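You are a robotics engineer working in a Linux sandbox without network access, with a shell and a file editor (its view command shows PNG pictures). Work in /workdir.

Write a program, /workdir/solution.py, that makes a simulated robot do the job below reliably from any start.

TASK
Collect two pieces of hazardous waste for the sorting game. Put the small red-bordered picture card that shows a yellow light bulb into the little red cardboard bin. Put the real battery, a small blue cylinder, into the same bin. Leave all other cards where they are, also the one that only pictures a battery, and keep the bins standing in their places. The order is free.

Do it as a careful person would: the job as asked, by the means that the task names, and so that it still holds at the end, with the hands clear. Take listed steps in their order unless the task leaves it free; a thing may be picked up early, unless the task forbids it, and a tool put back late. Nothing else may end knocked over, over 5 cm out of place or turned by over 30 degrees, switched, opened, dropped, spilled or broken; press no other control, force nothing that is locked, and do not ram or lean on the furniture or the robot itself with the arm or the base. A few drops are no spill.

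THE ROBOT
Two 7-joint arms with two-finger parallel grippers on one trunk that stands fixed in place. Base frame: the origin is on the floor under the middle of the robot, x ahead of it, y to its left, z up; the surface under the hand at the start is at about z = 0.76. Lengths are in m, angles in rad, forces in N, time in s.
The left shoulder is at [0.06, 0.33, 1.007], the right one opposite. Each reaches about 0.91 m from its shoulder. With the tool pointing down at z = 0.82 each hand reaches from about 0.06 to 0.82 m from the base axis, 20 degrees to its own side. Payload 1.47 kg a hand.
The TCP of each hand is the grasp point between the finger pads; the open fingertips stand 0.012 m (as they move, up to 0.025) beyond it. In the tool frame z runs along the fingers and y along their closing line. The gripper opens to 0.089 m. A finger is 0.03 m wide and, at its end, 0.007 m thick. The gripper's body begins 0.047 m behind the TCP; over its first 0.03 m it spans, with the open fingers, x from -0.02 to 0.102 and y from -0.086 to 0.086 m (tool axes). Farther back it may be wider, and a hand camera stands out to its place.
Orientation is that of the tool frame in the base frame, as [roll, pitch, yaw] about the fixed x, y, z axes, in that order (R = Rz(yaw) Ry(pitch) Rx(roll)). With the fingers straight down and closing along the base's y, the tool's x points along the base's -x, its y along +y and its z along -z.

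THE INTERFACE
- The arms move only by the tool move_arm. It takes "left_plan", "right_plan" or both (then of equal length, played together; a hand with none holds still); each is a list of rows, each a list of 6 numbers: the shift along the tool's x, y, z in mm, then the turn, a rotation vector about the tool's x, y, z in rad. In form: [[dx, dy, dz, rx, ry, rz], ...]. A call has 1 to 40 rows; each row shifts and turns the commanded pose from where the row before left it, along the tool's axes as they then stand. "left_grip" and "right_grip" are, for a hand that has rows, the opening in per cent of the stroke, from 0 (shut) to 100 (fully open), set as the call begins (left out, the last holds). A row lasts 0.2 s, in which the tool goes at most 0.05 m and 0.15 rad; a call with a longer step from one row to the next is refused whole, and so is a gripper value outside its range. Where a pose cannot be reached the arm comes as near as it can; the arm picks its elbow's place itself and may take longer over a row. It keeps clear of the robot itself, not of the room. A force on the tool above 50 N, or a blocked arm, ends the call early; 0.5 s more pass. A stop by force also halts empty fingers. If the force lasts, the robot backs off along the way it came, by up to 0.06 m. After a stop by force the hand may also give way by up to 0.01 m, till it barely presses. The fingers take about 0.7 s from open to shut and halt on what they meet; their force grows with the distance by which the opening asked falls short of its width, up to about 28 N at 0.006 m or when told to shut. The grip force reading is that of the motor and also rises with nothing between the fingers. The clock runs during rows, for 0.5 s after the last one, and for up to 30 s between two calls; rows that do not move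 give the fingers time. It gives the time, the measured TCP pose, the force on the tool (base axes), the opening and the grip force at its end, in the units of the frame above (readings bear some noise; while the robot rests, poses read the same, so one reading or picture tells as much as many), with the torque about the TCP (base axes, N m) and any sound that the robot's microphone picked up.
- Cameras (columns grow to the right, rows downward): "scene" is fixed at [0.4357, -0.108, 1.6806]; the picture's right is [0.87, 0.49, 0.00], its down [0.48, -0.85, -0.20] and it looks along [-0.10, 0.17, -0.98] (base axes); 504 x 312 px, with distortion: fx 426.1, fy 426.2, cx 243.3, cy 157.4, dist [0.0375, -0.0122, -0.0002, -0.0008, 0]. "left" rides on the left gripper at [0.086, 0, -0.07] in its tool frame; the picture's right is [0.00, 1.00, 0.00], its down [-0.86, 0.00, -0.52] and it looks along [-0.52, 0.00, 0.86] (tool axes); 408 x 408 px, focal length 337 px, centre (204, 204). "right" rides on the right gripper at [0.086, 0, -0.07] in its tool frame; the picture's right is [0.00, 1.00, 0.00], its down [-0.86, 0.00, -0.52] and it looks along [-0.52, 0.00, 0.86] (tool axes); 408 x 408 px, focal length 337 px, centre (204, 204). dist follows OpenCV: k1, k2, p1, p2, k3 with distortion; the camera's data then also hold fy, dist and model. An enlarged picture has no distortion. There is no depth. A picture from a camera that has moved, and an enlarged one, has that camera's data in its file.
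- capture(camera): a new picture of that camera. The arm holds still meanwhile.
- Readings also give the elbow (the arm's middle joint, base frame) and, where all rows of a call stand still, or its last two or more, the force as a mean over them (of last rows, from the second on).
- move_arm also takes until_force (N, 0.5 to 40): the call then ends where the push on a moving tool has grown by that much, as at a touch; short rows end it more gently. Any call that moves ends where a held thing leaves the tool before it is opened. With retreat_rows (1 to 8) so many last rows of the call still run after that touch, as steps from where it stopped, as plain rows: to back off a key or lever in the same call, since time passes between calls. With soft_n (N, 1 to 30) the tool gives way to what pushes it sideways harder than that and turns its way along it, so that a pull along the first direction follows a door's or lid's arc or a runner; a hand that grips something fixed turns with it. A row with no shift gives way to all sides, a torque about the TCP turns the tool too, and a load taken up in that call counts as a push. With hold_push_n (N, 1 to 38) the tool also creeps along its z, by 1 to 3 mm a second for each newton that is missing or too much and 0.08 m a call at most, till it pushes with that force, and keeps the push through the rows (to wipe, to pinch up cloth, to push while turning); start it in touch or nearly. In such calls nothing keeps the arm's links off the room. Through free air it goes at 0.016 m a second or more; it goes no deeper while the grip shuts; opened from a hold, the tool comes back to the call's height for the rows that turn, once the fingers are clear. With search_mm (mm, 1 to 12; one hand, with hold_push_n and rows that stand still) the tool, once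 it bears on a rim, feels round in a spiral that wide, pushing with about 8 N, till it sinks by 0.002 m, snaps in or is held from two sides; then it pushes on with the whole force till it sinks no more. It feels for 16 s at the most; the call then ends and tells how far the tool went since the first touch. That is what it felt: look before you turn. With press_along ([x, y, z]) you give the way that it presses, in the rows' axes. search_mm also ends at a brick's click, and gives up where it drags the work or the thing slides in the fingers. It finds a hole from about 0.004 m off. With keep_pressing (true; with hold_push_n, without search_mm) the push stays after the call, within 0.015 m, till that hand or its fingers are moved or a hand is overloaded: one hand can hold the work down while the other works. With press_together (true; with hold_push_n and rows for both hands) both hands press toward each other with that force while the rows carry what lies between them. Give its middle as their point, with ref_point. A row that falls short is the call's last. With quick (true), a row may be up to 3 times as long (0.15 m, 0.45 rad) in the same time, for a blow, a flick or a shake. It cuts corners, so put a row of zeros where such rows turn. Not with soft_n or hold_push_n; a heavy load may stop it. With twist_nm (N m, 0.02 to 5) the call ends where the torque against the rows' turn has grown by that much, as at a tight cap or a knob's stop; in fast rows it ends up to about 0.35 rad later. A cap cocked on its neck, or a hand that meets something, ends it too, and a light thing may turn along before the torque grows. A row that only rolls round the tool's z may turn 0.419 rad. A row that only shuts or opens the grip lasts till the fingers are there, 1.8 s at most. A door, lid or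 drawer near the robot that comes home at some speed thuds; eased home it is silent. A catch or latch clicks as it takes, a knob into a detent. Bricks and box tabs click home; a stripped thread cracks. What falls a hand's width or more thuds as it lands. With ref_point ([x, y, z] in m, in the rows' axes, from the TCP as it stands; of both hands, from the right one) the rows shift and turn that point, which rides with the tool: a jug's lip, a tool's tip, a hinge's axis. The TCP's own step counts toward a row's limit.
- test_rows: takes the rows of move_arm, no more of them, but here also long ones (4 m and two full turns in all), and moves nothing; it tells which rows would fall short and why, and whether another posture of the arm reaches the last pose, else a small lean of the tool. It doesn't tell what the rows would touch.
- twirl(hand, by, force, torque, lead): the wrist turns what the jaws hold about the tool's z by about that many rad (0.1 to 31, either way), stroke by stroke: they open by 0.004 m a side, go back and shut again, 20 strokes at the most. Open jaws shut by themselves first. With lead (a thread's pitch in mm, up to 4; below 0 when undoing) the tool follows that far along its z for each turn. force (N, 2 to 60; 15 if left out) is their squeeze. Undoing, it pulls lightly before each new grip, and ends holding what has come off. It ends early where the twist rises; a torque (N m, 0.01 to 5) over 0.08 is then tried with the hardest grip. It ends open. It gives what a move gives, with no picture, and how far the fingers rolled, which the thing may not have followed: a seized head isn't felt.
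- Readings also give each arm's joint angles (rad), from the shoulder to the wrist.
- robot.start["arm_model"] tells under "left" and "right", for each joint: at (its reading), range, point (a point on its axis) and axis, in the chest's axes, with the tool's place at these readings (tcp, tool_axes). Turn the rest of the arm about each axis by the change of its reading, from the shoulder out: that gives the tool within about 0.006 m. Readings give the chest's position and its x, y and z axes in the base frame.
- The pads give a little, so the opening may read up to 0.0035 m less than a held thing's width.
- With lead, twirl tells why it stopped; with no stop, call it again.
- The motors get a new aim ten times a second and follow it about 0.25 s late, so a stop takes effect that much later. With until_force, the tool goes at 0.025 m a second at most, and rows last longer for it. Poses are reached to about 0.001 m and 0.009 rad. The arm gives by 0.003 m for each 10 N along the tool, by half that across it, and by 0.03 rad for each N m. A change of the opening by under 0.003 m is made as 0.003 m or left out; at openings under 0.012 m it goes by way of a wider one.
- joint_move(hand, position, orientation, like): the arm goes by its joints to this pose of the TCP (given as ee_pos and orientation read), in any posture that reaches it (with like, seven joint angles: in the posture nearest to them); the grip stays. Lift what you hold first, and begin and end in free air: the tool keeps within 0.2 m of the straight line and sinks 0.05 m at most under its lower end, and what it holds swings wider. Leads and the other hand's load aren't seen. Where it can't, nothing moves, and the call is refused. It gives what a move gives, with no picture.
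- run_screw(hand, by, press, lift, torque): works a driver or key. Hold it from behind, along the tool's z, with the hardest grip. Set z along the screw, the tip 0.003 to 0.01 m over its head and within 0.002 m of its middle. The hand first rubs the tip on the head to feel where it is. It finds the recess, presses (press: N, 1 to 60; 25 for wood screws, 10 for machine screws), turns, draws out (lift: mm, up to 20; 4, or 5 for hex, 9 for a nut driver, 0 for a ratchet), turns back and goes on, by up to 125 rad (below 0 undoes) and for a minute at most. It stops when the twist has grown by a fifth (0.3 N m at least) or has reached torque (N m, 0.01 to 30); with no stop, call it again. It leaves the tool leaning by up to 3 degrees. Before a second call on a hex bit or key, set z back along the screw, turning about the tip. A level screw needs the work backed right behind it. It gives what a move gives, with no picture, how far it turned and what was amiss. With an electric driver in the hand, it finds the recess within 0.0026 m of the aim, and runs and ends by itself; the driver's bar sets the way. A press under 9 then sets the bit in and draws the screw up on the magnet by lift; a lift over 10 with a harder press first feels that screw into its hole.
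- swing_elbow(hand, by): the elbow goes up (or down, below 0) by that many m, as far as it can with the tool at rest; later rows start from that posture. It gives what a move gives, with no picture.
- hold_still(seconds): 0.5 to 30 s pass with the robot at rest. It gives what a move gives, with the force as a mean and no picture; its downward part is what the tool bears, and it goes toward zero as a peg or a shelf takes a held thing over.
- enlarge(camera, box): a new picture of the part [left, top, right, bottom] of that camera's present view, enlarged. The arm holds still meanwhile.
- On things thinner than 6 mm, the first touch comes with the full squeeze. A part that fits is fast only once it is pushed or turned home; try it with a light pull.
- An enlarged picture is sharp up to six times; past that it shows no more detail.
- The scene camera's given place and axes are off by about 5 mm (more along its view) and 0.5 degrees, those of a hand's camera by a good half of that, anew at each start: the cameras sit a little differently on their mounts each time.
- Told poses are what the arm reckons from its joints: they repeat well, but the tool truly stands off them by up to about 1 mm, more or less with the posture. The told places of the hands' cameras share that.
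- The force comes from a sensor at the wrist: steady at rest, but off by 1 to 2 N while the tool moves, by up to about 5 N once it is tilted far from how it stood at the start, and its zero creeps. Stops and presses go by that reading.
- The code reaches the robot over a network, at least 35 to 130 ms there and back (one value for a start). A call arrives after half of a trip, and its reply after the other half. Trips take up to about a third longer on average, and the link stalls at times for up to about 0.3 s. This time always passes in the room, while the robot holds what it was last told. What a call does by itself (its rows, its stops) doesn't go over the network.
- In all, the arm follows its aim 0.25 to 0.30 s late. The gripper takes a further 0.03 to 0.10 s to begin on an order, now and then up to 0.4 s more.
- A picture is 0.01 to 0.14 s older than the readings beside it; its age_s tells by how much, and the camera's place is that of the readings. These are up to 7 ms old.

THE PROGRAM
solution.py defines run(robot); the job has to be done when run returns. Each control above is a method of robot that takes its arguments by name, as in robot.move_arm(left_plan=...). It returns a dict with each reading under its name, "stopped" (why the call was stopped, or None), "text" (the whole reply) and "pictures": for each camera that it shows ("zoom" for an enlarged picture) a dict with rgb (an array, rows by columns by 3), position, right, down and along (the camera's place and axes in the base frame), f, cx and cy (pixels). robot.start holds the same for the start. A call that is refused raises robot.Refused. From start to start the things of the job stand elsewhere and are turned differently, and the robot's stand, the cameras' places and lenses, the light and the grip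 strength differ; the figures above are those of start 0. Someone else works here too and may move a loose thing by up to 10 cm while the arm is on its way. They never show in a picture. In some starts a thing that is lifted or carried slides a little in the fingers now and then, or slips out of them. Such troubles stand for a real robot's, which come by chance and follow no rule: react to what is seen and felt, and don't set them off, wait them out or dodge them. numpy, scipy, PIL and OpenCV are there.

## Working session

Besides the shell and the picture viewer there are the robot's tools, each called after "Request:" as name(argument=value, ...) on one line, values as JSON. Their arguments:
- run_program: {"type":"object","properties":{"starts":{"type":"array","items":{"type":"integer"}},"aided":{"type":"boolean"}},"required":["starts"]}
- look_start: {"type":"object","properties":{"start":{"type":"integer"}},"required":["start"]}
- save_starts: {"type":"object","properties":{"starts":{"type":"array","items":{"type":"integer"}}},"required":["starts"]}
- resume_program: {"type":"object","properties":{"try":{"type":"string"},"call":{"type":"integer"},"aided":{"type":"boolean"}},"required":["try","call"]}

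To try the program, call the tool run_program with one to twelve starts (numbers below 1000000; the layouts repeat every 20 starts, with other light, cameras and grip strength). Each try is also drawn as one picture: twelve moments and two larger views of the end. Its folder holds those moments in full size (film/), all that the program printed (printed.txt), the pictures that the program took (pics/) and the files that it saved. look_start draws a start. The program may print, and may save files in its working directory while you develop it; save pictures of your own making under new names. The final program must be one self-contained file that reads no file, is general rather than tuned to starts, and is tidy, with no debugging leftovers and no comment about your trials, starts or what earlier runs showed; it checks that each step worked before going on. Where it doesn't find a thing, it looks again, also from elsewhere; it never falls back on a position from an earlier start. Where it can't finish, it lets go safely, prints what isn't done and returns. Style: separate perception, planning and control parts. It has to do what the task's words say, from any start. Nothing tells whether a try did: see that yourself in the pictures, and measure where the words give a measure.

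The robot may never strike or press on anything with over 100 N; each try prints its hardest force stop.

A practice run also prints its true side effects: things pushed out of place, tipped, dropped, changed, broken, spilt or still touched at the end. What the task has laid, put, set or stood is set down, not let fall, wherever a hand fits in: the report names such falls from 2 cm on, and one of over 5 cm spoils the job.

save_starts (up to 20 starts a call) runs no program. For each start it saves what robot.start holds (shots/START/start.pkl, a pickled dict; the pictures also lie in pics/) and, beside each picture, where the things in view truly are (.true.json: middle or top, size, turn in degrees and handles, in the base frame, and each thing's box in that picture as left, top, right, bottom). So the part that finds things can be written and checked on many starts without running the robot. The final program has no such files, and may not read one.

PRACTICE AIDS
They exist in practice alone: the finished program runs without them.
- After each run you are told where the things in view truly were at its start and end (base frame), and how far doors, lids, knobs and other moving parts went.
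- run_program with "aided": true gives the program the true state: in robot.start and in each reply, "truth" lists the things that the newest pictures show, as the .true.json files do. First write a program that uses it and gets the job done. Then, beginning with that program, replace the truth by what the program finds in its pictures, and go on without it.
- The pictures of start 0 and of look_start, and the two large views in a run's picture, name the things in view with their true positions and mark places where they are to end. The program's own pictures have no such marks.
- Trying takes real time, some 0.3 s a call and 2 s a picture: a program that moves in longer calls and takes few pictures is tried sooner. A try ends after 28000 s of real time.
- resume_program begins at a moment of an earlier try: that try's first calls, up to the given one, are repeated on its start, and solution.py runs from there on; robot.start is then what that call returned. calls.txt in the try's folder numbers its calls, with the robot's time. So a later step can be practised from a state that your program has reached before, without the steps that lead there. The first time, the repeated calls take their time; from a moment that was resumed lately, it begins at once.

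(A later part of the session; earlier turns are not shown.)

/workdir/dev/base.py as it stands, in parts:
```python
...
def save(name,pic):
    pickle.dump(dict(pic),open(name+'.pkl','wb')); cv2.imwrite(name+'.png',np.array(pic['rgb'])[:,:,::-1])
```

Request:
run_program(starts=[100,101,102,103,104,105,106,107,108,109,110,111])

```text
start 100: the program ran to its end; ended at 107 s after 75 calls; force stops 0; side effects: none; picture: runs/020_start100/film.png
truly, at the start (base frame, m): light bulb card middle [0.54, -0.072, 0.761], turned -46.0 degrees; red hazardous waste bin middle [0.422, -0.085, 0.785], turned 150.0 degrees; aa battery middle [0.54, 0.181, 0.767], turned -20.0 degrees; green recycling bin middle [0.599, 0.1, 0.785], turned -90.0 degrees; teddy card middle [0.738, 0.161, 0.762], turned -92.0 degrees; battery card middle [0.739, 0.192, 0.762], turned -91.0 degrees; tomato card middle [0.772, 0.158, 0.762], turned -105.0 degrees
truly, at the end (base frame, m): light bulb card middle [0.424, -0.085, 0.763], turned -29.0 degrees; red hazardous waste bin middle [0.423, -0.085, 0.785], turned 150.0 degrees; aa battery middle [0.431, -0.074, 0.772], turned 60.0 degrees
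Setback: a move ended early (stopped in row 6 (left hand): the held thing left the tool; the commanded pose is now the measured one)
The light bulb card is in the red bin.
The battery is in the red bin.

start 101: the program ran to its end; ended at 91 s after 58 calls; force stops 0; side effects: none; picture: runs/020_start101/film.png
truly, at the start (base frame, m): light bulb card middle [0.603, -0.38, 0.761], turned 155.0 degrees; red hazardous waste bin middle [0.5, -0.12, 0.785], turned -119.0 degrees; aa battery middle [0.533, 0.107, 0.767], turned 136.0 degrees; green recycling bin middle [0.649, 0.1, 0.785], turned -90.0 degrees
truly, at the end (base frame, m): light bulb card middle [0.501, -0.117, 0.763], turned 152.0 degrees; red hazardous waste bin middle [0.5, -0.12, 0.785], turned -119.0 degrees; aa battery middle [0.489, -0.114, 0.772], turned 151.0 degrees
The light bulb card is in the red bin.
The battery is in the red bin.

start 102: the program ran to its end; ended at 165 s after 96 calls; force stops 0; side effects: none; picture: runs/020_start102/film.png
truly, at the start (base frame, m): light bulb card middle [0.61, -0.169, 0.761], turned -13.0 degrees; red hazardous waste bin middle [0.518, -0.101, 0.785], turned -76.0 degrees; aa battery middle [0.587, 0.454, 0.767], turned 16.0 degrees; green recycling bin middle [0.599, 0.1, 0.785], turned -90.0 degrees; banana peel card middle [0.745, -0.125, 0.762], turned -59.0 degrees; battery card middle [0.739, 0.192, 0.762], turned -91.0 degrees; teddy card middle [0.738, 0.161, 0.762], turned -92.0 degrees; cracked cup card middle [0.775, -0.195, 0.762], turned -89.0 degrees
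truly, at the end (base frame, m): red hazardous waste bin middle [0.517, -0.1, 0.785], turned -76.0 degrees; aa battery middle [0.505, -0.103, 0.772], turned 14.0 degrees
Setback: the light bulb card has moved
The light bulb card is in the red bin.
The battery is in the red bin.

start 103: the program ran to its end; ended at 87 s after 59 calls; force stops 0; side effects: none; picture: runs/020_start103/film.png
truly, at the start (base frame, m): light bulb card middle [0.521, -0.334, 0.761], turned 147.0 degrees; red hazardous waste bin middle [0.51, 0.108, 0.785], turned 87.0 degrees; aa battery middle [0.662, 0.173, 0.767], turned -32.0 degrees; green recycling bin middle [0.649, 0.101, 0.785], turned -90.0 degrees
truly, at the end (base frame, m): light bulb card middle [0.512, 0.108, 0.763], turned 87.0 degrees; red hazardous waste bin middle [0.51, 0.109, 0.785], turned 87.0 degrees; aa battery middle [0.523, 0.106, 0.772], turned -3.0 degrees
The light bulb card is in the red bin.
The battery is in the red bin.

start 104: the program ran to its end; ended at 134 s after 101 calls; force stops 0; side effects: none; picture: runs/020_start104/film.png
truly, at the start (base frame, m): light bulb card middle [0.536, -0.129, 0.761], turned 114.0 degrees; red hazardous waste bin middle [0.721, -0.159, 0.785], turned -108.0 degrees; aa battery middle [0.557, 0.158, 0.767], turned 119.0 degrees; green recycling bin middle [0.699, 0.1, 0.785], turned -90.0 degrees
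truly, at the end (base frame, m): light bulb card middle [0.719, -0.157, 0.763], turned 72.0 degrees; red hazardous waste bin middle [0.72, -0.159, 0.785], turned -108.0 degrees; aa battery middle [0.709, -0.153, 0.772], turned 163.0 degrees
Setback: the light bulb card slipped out
Setback: a move ended early (stopped in row 7 (right hand): the held thing left the tool; the commanded pose is now the measured one)
Setback: a move ended early (stopped in row 3 (right hand): the held thing left the tool; the commanded pose is now the measured one)
The light bulb card is in the red bin.
The battery is in the red bin.

start 105: the program ran to its end; ended at 83 s after 55 calls; force stops 0; side effects: none; picture: runs/020_start105/film.png
truly, at the start (base frame, m): light bulb card middle [0.523, -0.167, 0.761], turned -79.0 degrees; red hazardous waste bin middle [0.652, -0.307, 0.785], turned 55.0 degrees; aa battery middle [0.448, 0.057, 0.767], turned 124.0 degrees; green recycling bin middle [0.649, 0.05, 0.785], turned -90.0 degrees
truly, at the end (base frame, m): light bulb card middle [0.651, -0.311, 0.763], turned -125.0 degrees; red hazardous waste bin middle [0.651, -0.307, 0.785], turned 55.0 degrees; aa battery middle [0.662, -0.315, 0.772], turned 145.0 degrees
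The light bulb card is in the red bin.
The battery is in the red bin.

start 106: the program ran to its end; ended at 108 s after 70 calls; force stops 0; side effects: none; picture: runs/020_start106/film.png
truly, at the start (base frame, m): light bulb card middle [0.605, -0.102, 0.761], turned 159.0 degrees; red hazardous waste bin middle [0.509, 0.009, 0.785], turned -73.0 degrees; aa battery middle [0.498, 0.36, 0.767], turned 160.0 degrees; green recycling bin middle [0.649, 0.15, 0.785], turned -90.0 degrees
truly, at the end (base frame, m): light bulb card middle [0.506, 0.01, 0.763], turned 107.0 degrees; red hazardous waste bin middle [0.509, 0.009, 0.785], turned -73.0 degrees; aa battery middle [0.495, 0.008, 0.772], turned -163.0 degrees
Setback: the light bulb card has moved
The light bulb card is in the red bin.
The battery is in the red bin.

start 107: the program ran to its end; ended at 94 s after 56 calls; force stops 0; side effects: none; picture: runs/020_start107/film.png
truly, at the start (base frame, m): light bulb card middle [0.624, -0.418, 0.761], turned -8.0 degrees; red hazardous waste bin middle [0.615, -0.219, 0.785], turned 47.0 degrees; aa battery middle [0.58, 0.181, 0.767], turned 14.0 degrees; green recycling bin middle [0.699, 0.1, 0.785], turned -90.0 degrees
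truly, at the end (base frame, m): light bulb card middle [0.614, -0.222, 0.763], turned -43.0 degrees; red hazardous waste bin middle [0.615, -0.219, 0.785], turned 47.0 degrees; aa battery middle [0.624, -0.23, 0.772], turned -43.0 degrees
The light bulb card is in the red bin.
The battery is in the red bin.

start 108: the program ran to its end; ended at 90 s after 64 calls; force stops 0; side effects: none; picture: runs/020_start108/film.png
truly, at the start (base frame, m): light bulb card middle [0.652, -0.14, 0.761], turned 169.0 degrees; red hazardous waste bin middle [0.558, -0.093, 0.785], turned -53.0 degrees; aa battery middle [0.577, 0.162, 0.767], turned 37.0 degrees
truly, at the end (base frame, m): light bulb card middle [0.624, -0.021, 0.763], turned 127.0 degrees; red hazardous waste bin middle [0.628, -0.023, 0.785], turned -53.0 degrees; aa battery middle [0.616, -0.031, 0.772], turned 36.0 degrees
The light bulb card is in the red bin.
The battery is in the red bin.

start 109: the program ran to its end; ended at 98 s after 62 calls; force stops 0; side effects: none; picture: runs/020_start109/film.png
truly, at the start (base frame, m): light bulb card middle [0.468, -0.423, 0.761], turned 73.0 degrees; red hazardous waste bin middle [0.474, -0.08, 0.785], turned 34.0 degrees; aa battery middle [0.533, 0.288, 0.767], turned 136.0 degrees; green recycling bin middle [0.649, 0.05, 0.785], turned -90.0 degrees
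truly, at the end (base frame, m): light bulb card middle [0.472, -0.082, 0.763], turned 34.0 degrees; red hazardous waste bin middle [0.474, -0.08, 0.785], turned 33.0 degrees; aa battery middle [0.48, -0.092, 0.772], turned 123.0 degrees
The light bulb card is in the red bin.
The battery is in the red bin.

start 110: the program ran to its end; ended at 86 s after 64 calls; force stops 0; side effects: none; picture: runs/020_start110/film.png
truly, at the start (base frame, m): light bulb card middle [0.529, 0.0, 0.761], turned 9.0 degrees; red hazardous waste bin middle [0.556, -0.157, 0.785], turned 146.0 degrees; aa battery middle [0.451, 0.186, 0.767], turned 168.0 degrees; green recycling bin middle [0.649, 0.15, 0.785], turned -90.0 degrees
truly, at the end (base frame, m): light bulb card middle [0.559, -0.158, 0.763], turned -34.0 degrees; red hazardous waste bin middle [0.556, -0.157, 0.785], turned 146.0 degrees; aa battery middle [0.566, -0.147, 0.772], turned 56.0 degrees
Setback: the light bulb card has moved
The light bulb card is in the red bin.
The battery is in the red bin.

start 111: the program ran to its end; ended at 133 s after 96 calls; force stops 0; side effects: none; picture: runs/020_start111/film.png
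truly, at the start (base frame, m): light bulb card middle [0.616, -0.331, 0.761], turned 38.0 degrees; red hazardous waste bin middle [0.576, -0.087, 0.785], turned 43.0 degrees; aa battery middle [0.55, 0.425, 0.767], turned 132.0 degrees; green recycling bin middle [0.599, 0.1, 0.785], turned -90.0 degrees; battery card middle [0.739, 0.192, 0.762], turned -91.0 degrees; teddy card middle [0.738, 0.161, 0.762], turned -92.0 degrees; tomato card middle [0.772, 0.158, 0.762], turned -105.0 degrees
truly, at the end (base frame, m): light bulb card middle [0.575, -0.089, 0.763], turned -47.0 degrees; red hazardous waste bin middle [0.575, -0.088, 0.785], turned 43.0 degrees; aa battery middle [0.584, -0.1, 0.772], turned 132.0 degrees
Setback: the battery has moved
Setback: a move ended early (stopped in row 4 (left hand): the held thing left the tool; the commanded pose is now the measured one)
Setback: a move ended early (stopped in row 15 (left hand): the held thing left the tool; the commanded pose is now the measured one)
The light bulb card is in the red bin.
The battery is in the red bin.
```

View /workdir/runs/020_start102/film.png

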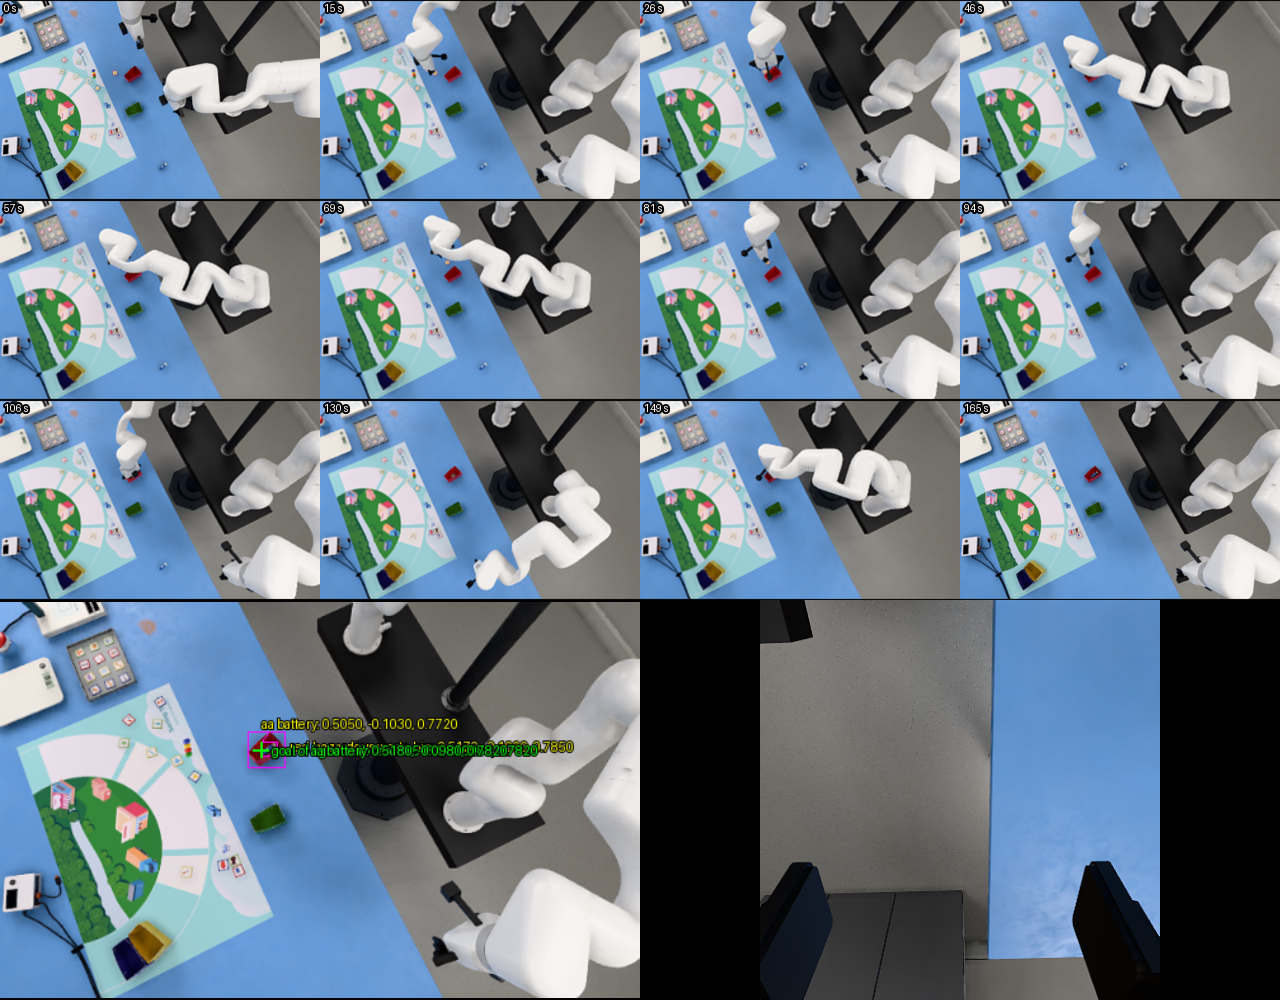

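View /workdir/runs/020_start108/film.png

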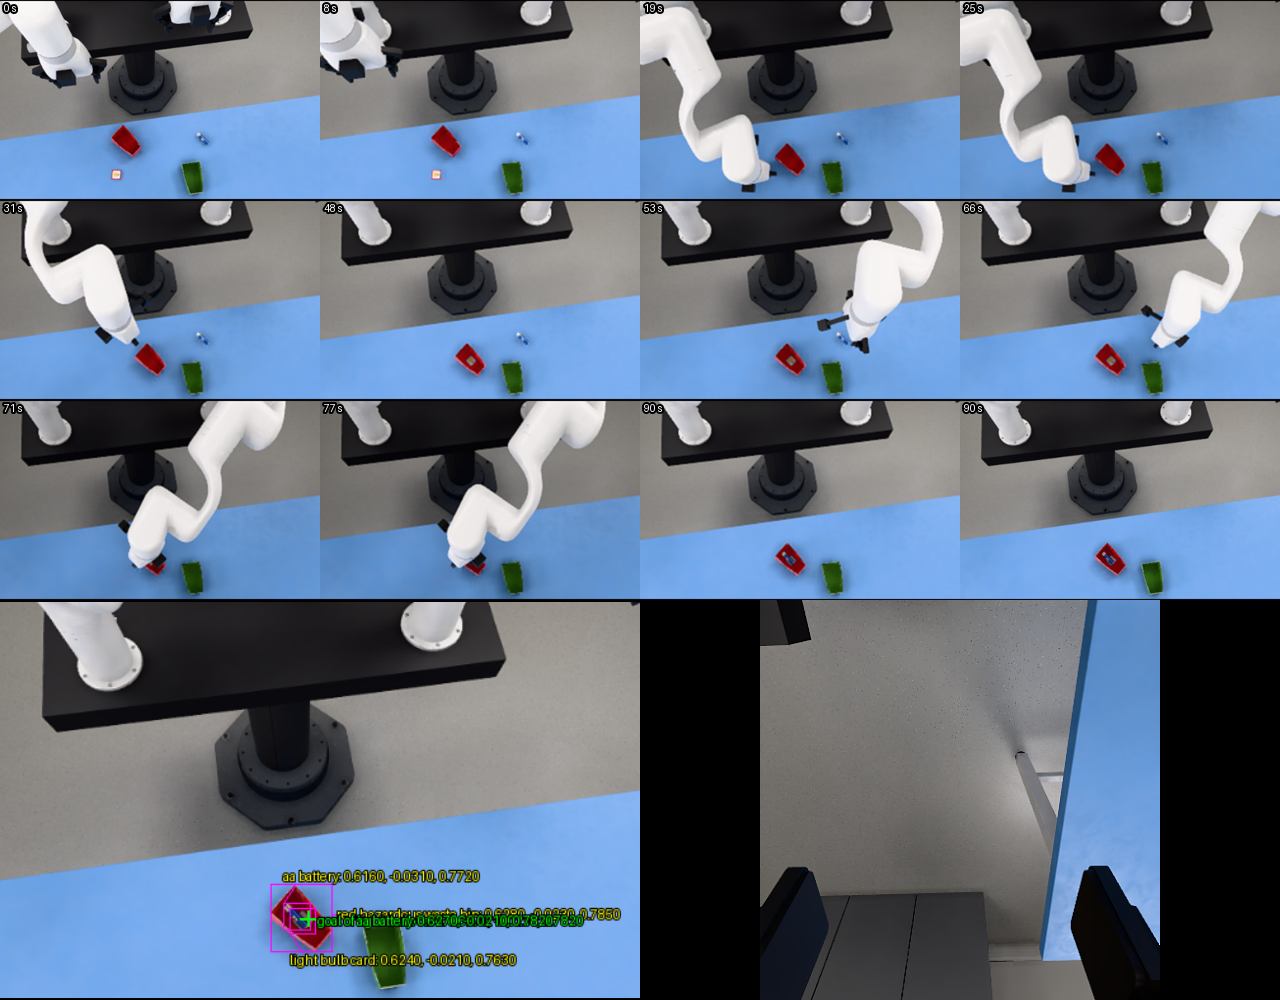

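```bash
cd /workdir && ls runs/020_start102 runs/020_start102/pics | grep -v json | tr '\n' ' '; echo; ls runs/020_start108/pics | grep -v json | tr '\n' ' '; head -20 runs/020_start108/calls.txt | cut -c1-140
```

```text
runs/020_start102: calls.txt film film.png pics printed.txt solution.py  runs/020_start102/pics: 000_left.png 000_right.png 000_scene.png 002_left.png 003_right.png 009_right.png 013_right.png 015_right.png 019_right.png 022_right.png 028_left.png 031_left.png 034_left.png 036_left.png 045_left.png 056_right.png 060_right.png 062_right.png 065_right.png 073_right.png 076_right.png 083_right.png 087_left.png 091_left.png 093_left.png 095_left.png 101_left.png 105_left.png 112_left.png 117_left.png 118_right.png 
000_left.png 000_right.png 000_scene.png 002_left.png 003_right.png 009_right.png 013_right.png 015_right.png 018_right.png 026_right.png 028_right.png 031_right.png 032_right.png 034_right.png 041_right.png 047_left.png 050_left.png 053_left.png 055_left.png 061_left.png 063_left.png 071_left.png 075_left.png 076_right.png 1 1.4 s move_arm
2 1.5 s capture
3 1.6 s capture
4 3.8 s joint_move
5 7.9 s move_arm
6 9.5 s joint_move
7 11.6 s move_arm
8 11.7 s capture
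9 13.1 s move_arm
10 14.0 s move_arm
11 14.1 s capture
12 17.3 s move_arm
13 17.4 s capture
14 19.0 s move_arm
15 19.1 s capture
16 21.6 s move_arm
17 22.4 s move_arm
18 23.5 s move_arm
19 24.7 s move_arm
20 25.6 s move_arm
```

```bash
cd /workdir && python3 - <<'E'
from PIL import Image
fs=['020_start102/pics/022_right','020_start102/pics/083_right','020_start102/pics/112_left','020_start108/pics/009_right','020_start108/pics/013_right','020_start108/pics/015_right']
im=Image.new('RGB',(408*3,408*2))
for i,f in enumerate(fs): im.paste(Image.open(f'runs/{f}.png'),(408*(i%3),408*(i//3)))
im.save('dev/check.png')
E
```

```text
(no output)
```

View /workdir/dev/check.png

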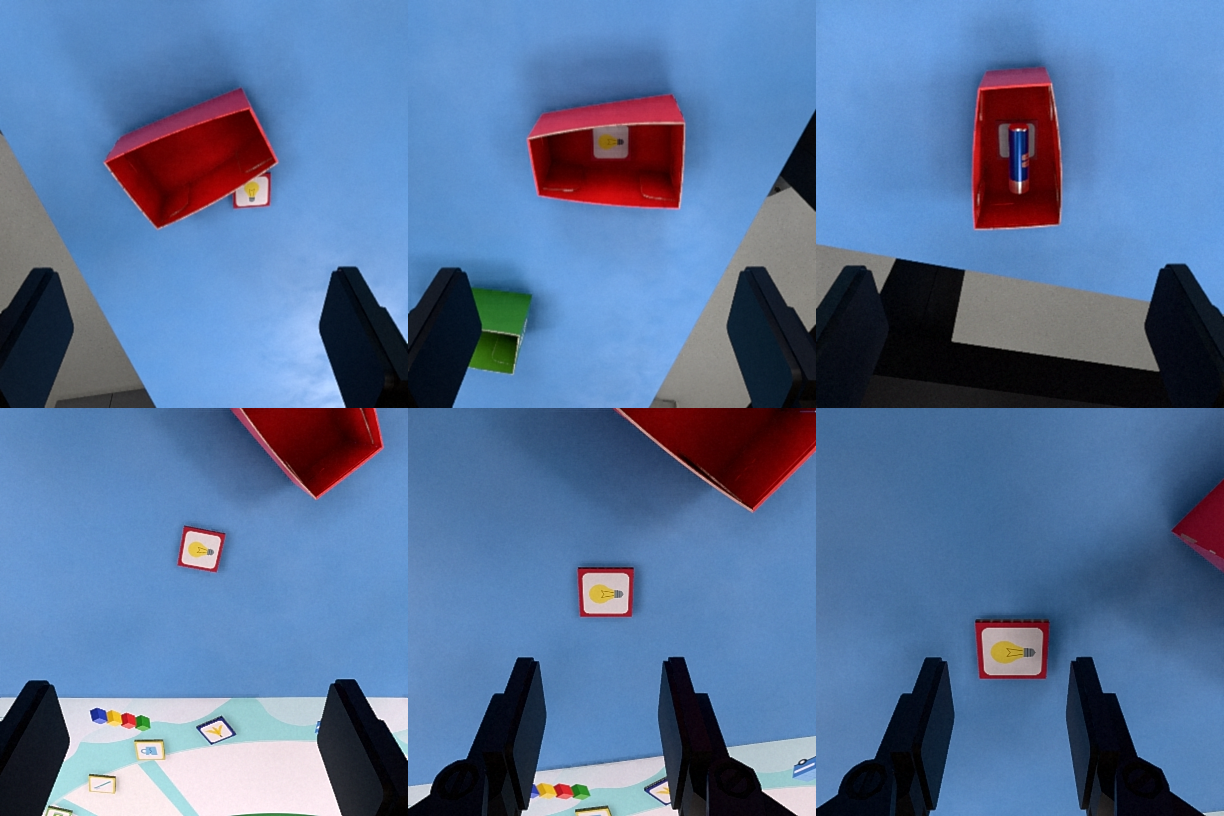

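Request:
run_program(starts=[112,113,114,115,116,117,118,119,50724,83314,271816,640207])

```text
start 112: the program ran to its end; ended at 100 s after 59 calls; force stops 0; side effects: none; picture: runs/021_start112/film.png
truly, at the start (base frame, m): light bulb card middle [0.459, -0.217, 0.761], turned 86.0 degrees; red hazardous waste bin middle [0.507, 0.012, 0.785], turned 154.0 degrees; aa battery middle [0.566, 0.36, 0.767], turned -143.0 degrees; green recycling bin middle [0.649, 0.05, 0.785], turned -90.0 degrees
truly, at the end (base frame, m): light bulb card middle [0.508, 0.012, 0.763], turned 155.0 degrees; red hazardous waste bin middle [0.506, 0.012, 0.785], turned 154.0 degrees; aa battery middle [0.514, 0.024, 0.772], turned -116.0 degrees
The light bulb card is in the red bin.
The battery is in the red bin.

start 113: the program ran to its end; ended at 128 s after 79 calls; force stops 0; side effects: none; picture: runs/021_start113/film.png
truly, at the start (base frame, m): light bulb card middle [0.619, -0.265, 0.761], turned -86.0 degrees; red hazardous waste bin middle [0.684, -0.057, 0.785], turned -79.0 degrees; aa battery middle [0.468, 0.35, 0.767], turned 14.0 degrees; green recycling bin middle [0.649, 0.15, 0.785], turned -90.0 degrees
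truly, at the end (base frame, m): light bulb card middle [0.681, -0.057, 0.763], turned -79.0 degrees; red hazardous waste bin middle [0.684, -0.058, 0.785], turned -79.0 degrees; aa battery middle [0.669, -0.061, 0.772], turned 11.0 degrees
The light bulb card is in the red bin.
The battery is in the red bin.

start 114: the program ran to its end; ended at 115 s after 75 calls; force stops 0; side effects: none; picture: runs/021_start114/film.png
truly, at the start (base frame, m): light bulb card middle [0.713, -0.125, 0.761], turned -149.0 degrees; red hazardous waste bin middle [0.605, -0.084, 0.785], turned -122.0 degrees; aa battery middle [0.501, 0.45, 0.767], turned 148.0 degrees; green recycling bin middle [0.649, 0.1, 0.785], turned -90.0 degrees
truly, at the end (base frame, m): light bulb card middle [0.605, -0.082, 0.763], turned 147.0 degrees; red hazardous waste bin middle [0.605, -0.084, 0.785], turned -122.0 degrees; aa battery middle [0.594, -0.076, 0.772], turned 148.0 degrees
Setback: a move ended early (stopped in row 4 (left hand): the held thing left the tool; the commanded pose is now the measured one)
The light bulb card is in the red bin.
The battery is in the red bin.

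start 115: the program ran to its end; ended at 81 s after 56 calls; force stops 0; side effects: none; picture: runs/021_start115/film.png
truly, at the start (base frame, m): light bulb card middle [0.504, -0.171, 0.761], turned -120.0 degrees; red hazardous waste bin middle [0.659, -0.117, 0.785], turned -132.0 degrees; aa battery middle [0.51, 0.178, 0.767], turned 83.0 degrees; green recycling bin middle [0.699, 0.05, 0.785], turned -90.0 degrees
truly, at the end (base frame, m): light bulb card middle [0.659, -0.115, 0.763], turned 138.0 degrees; red hazardous waste bin middle [0.659, -0.117, 0.785], turned -132.0 degrees; aa battery middle [0.651, -0.107, 0.772], turned 137.0 degrees
The light bulb card is in the red bin.
The battery is in the red bin.

start 116: the program ran to its end; ended at 136 s after 95 calls; force stops 0; side effects: none; picture: runs/021_start116/film.png
truly, at the start (base frame, m): light bulb card middle [0.612, -0.179, 0.761], turned 85.0 degrees; red hazardous waste bin middle [0.544, -0.061, 0.785], turned 61.0 degrees; aa battery middle [0.717, 0.319, 0.767], turned 36.0 degrees; green recycling bin middle [0.649, 0.05, 0.785], turned -90.0 degrees
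truly, at the end (base frame, m): light bulb card middle [0.543, -0.062, 0.763], turned 61.0 degrees; red hazardous waste bin middle [0.544, -0.061, 0.785], turned 61.0 degrees; aa battery middle [0.555, -0.068, 0.772], turned 151.0 degrees
Setback: the light bulb card has moved
Setback: a move ended early (stopped in row 12 (left hand): the held thing left the tool; the commanded pose is now the measured one)
Setback: a move ended early (stopped in row 7 (left hand): the held thing left the tool; the commanded pose is now the measured one)
The light bulb card is in the red bin.
The battery is in the red bin.

start 117: the program ran to its end; ended at 90 s after 64 calls; force stops 0; side effects: none; picture: runs/021_start117/film.png
truly, at the start (base frame, m): light bulb card middle [0.624, -0.292, 0.761], turned 163.0 degrees; red hazardous waste bin middle [0.618, -0.069, 0.785], turned -51.0 degrees; aa battery middle [0.549, 0.024, 0.767], turned -69.0 degrees; green recycling bin middle [0.649, 0.1, 0.785], turned -90.0 degrees; teddy card middle [0.788, 0.161, 0.762], turned -92.0 degrees; battery card middle [0.789, 0.192, 0.762], turned -91.0 degrees
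truly, at the end (base frame, m): light bulb card middle [0.615, -0.069, 0.763], turned 129.0 degrees; red hazardous waste bin middle [0.618, -0.069, 0.785], turned -51.0 degrees; aa battery middle [0.609, -0.076, 0.772], turned -140.0 degrees
Setback: the light bulb card has moved
The light bulb card is in the red bin.
The battery is in the red bin.

start 118: the program ran to its end; ended at 134 s after 79 calls; force stops 0; side effects: none; picture: runs/021_start118/film.png
truly, at the start (base frame, m): light bulb card middle [0.583, -0.071, 0.761], turned 101.0 degrees; red hazardous waste bin middle [0.668, -0.259, 0.785], turned 52.0 degrees; aa battery middle [0.664, 0.192, 0.767], turned -100.0 degrees; green recycling bin middle [0.649, 0.051, 0.785], turned -90.0 degrees
truly, at the end (base frame, m): light bulb card middle [0.668, -0.261, 0.763], turned 52.0 degrees; red hazardous waste bin middle [0.668, -0.259, 0.785], turned 52.0 degrees; aa battery middle [0.677, -0.268, 0.772], turned -39.0 degrees
The light bulb card is in the red bin.
The battery is in the red bin.

start 119: the program ran to its end; ended at 106 s after 60 calls; force stops 0; side effects: none; picture: runs/021_start119/film.png
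truly, at the start (base frame, m): light bulb card middle [0.66, -0.219, 0.761], turned -100.0 degrees; red hazardous waste bin middle [0.6, -0.04, 0.785], turned -107.0 degrees; aa battery middle [0.597, 0.357, 0.767], turned 55.0 degrees
truly, at the end (base frame, m): light bulb card middle [0.599, -0.039, 0.763], turned 163.0 degrees; red hazardous waste bin middle [0.6, -0.041, 0.785], turned -107.0 degrees; aa battery middle [0.589, -0.037, 0.772], turned 163.0 degrees
The light bulb card is in the red bin.
The battery is in the red bin.

start 50724: the program ran to its end; ended at 79 s after 56 calls; force stops 0; side effects: none; picture: runs/021_start50724/film.png
truly, at the start (base frame, m): light bulb card middle [0.536, -0.129, 0.761], turned 114.0 degrees; red hazardous waste bin middle [0.721, -0.159, 0.785], turned -108.0 degrees; aa battery middle [0.557, 0.158, 0.767], turned 119.0 degrees; green recycling bin middle [0.699, 0.1, 0.785], turned -90.0 degrees
truly, at the end (base frame, m): light bulb card middle [0.72, -0.157, 0.763], turned 73.0 degrees; red hazardous waste bin middle [0.721, -0.159, 0.785], turned -108.0 degrees; aa battery middle [0.709, -0.155, 0.772], turned 162.0 degrees
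The light bulb card is in the red bin.
The battery is in the red bin.

start 83314: the program ran to its end; ended at 115 s after 70 calls; force stops 0; side effects: none; picture: runs/021_start83314/film.png
truly, at the start (base frame, m): light bulb card middle [0.713, -0.125, 0.761], turned -149.0 degrees; red hazardous waste bin middle [0.605, -0.084, 0.785], turned -122.0 degrees; aa battery middle [0.501, 0.45, 0.767], turned 148.0 degrees; green recycling bin middle [0.649, 0.1, 0.785], turned -90.0 degrees
truly, at the end (base frame, m): light bulb card middle [0.604, -0.081, 0.763], turned 147.0 degrees; red hazardous waste bin middle [0.605, -0.083, 0.785], turned -122.0 degrees; aa battery middle [0.594, -0.075, 0.772], turned 146.0 degrees
Setback: the battery has moved
The light bulb card is in the red bin.
The battery is in the red bin.

start 271816: the program ran to its end; ended at 108 s after 75 calls; force stops 0; side effects: none; picture: runs/021_start271816/film.png
truly, at the start (base frame, m): light bulb card middle [0.612, -0.179, 0.761], turned 85.0 degrees; red hazardous waste bin middle [0.544, -0.06, 0.785], turned 61.0 degrees; aa battery middle [0.717, 0.319, 0.767], turned 36.0 degrees; green recycling bin middle [0.649, 0.051, 0.785], turned -90.0 degrees
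truly, at the end (base frame, m): red hazardous waste bin middle [0.544, -0.06, 0.785], turned 61.0 degrees; aa battery middle [0.555, -0.066, 0.772], turned 151.0 degrees
Setback: a move ended early (stopped in row 10 (left hand): the held thing left the tool; the commanded pose is now the measured one)
The light bulb card is in the red bin.
The battery is in the red bin.

start 640207: the program ran to its end; ended at 150 s after 91 calls; force stops 0; side effects: none; picture: runs/021_start640207/film.png
truly, at the start (base frame, m): light bulb card middle [0.624, -0.418, 0.761], turned -8.0 degrees; red hazardous waste bin middle [0.615, -0.219, 0.785], turned 47.0 degrees; aa battery middle [0.58, 0.181, 0.767], turned 14.0 degrees
truly, at the end (base frame, m): light bulb card middle [0.614, -0.22, 0.763], turned -43.0 degrees; red hazardous waste bin middle [0.614, -0.22, 0.785], turned 47.0 degrees; aa battery middle [0.624, -0.231, 0.772], turned -43.0 degrees
Setback: a move ended early (stopped in row 7 (right hand): the held thing left the tool; the commanded pose is now the measured one)
The light bulb card is in the red bin.
The battery is in the red bin.
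```

```bash
cd /workdir && python3 - <<'E'
from PIL import Image, ImageDraw
import glob,os
runs=sorted(glob.glob('runs/02[01]_*'))
im=Image.new('RGB',(240*6,240*4))
slips=[]
for i,r in enumerate(runs):
    f=sorted(glob.glob(r+'/pics/*.png'))[-3]
    t=Image.open(f).crop((84,30,324,270)); ImageDraw.Draw(t).text((3,3),r.split('start')[1],fill='yellow')
    im.paste(t,(240*(i%6),240*(i//6)))
    p=open(r+'/printed.txt').read(); n=p.count('left the tool')+p.count('slipped out')
    if n: slips.append((r.split('start')[1],n))
im.save('dev/check.png'); print(len(runs),slips,len(slips),sum(n for _,n in slips))
E
md5sum solution.py runs/021_start640207/solution.py
```

```text
24 [('100', 1), ('104', 3), ('111', 2), ('114', 1), ('116', 2), ('271816', 1), ('640207', 1)] 7 11
3732d1d6846f71cae558391c863d0f24  solution.py
3732d1d6846f71cae558391c863d0f24  runs/021_start640207/solution.py
```

View /workdir/dev/check.png

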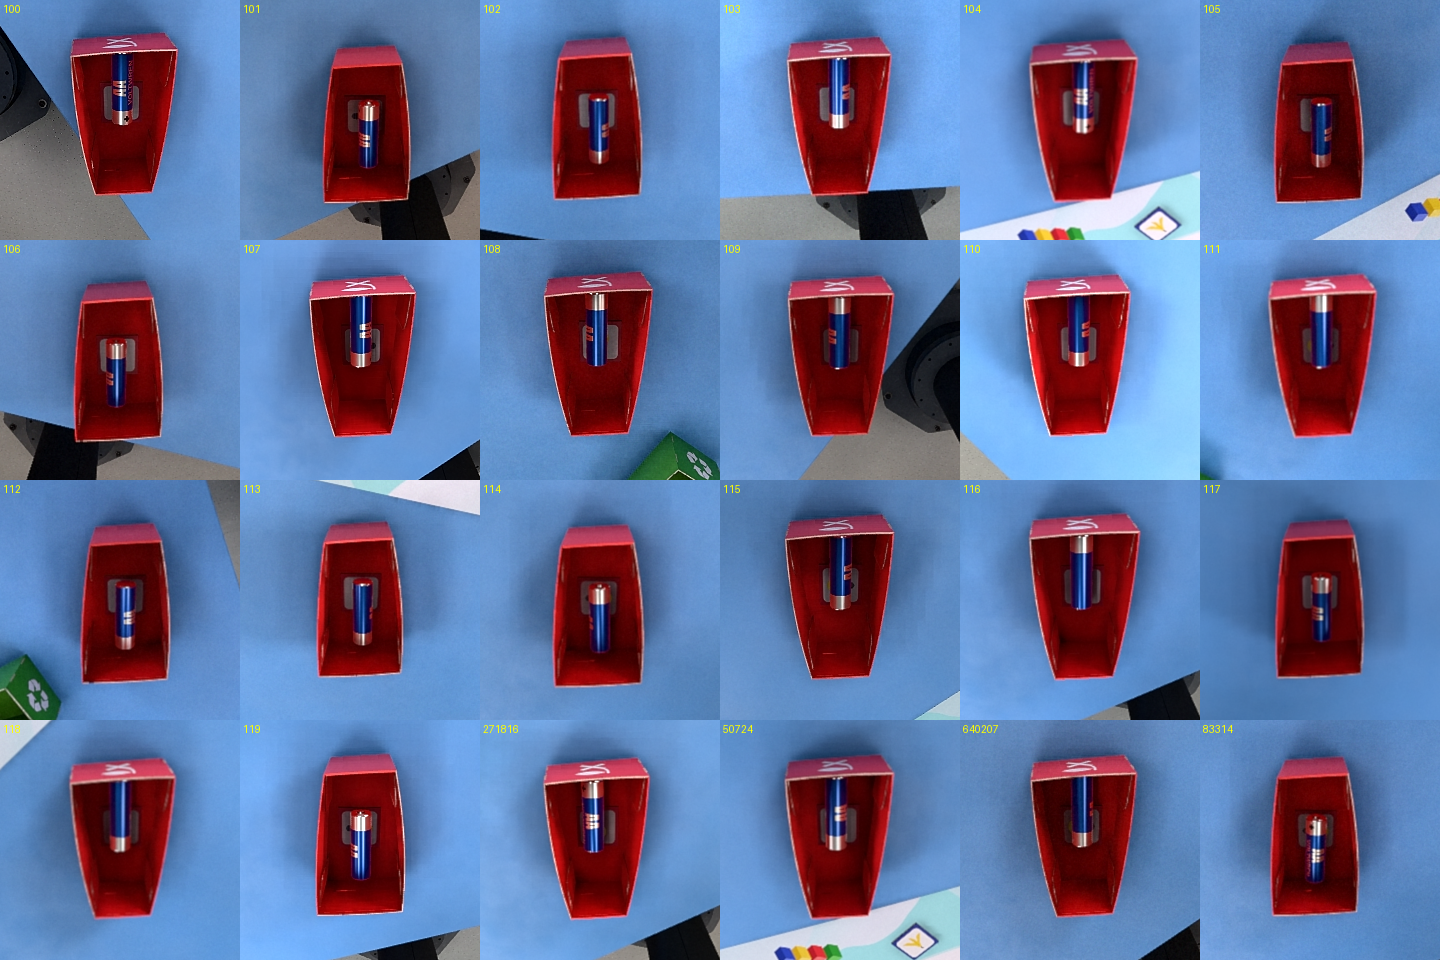

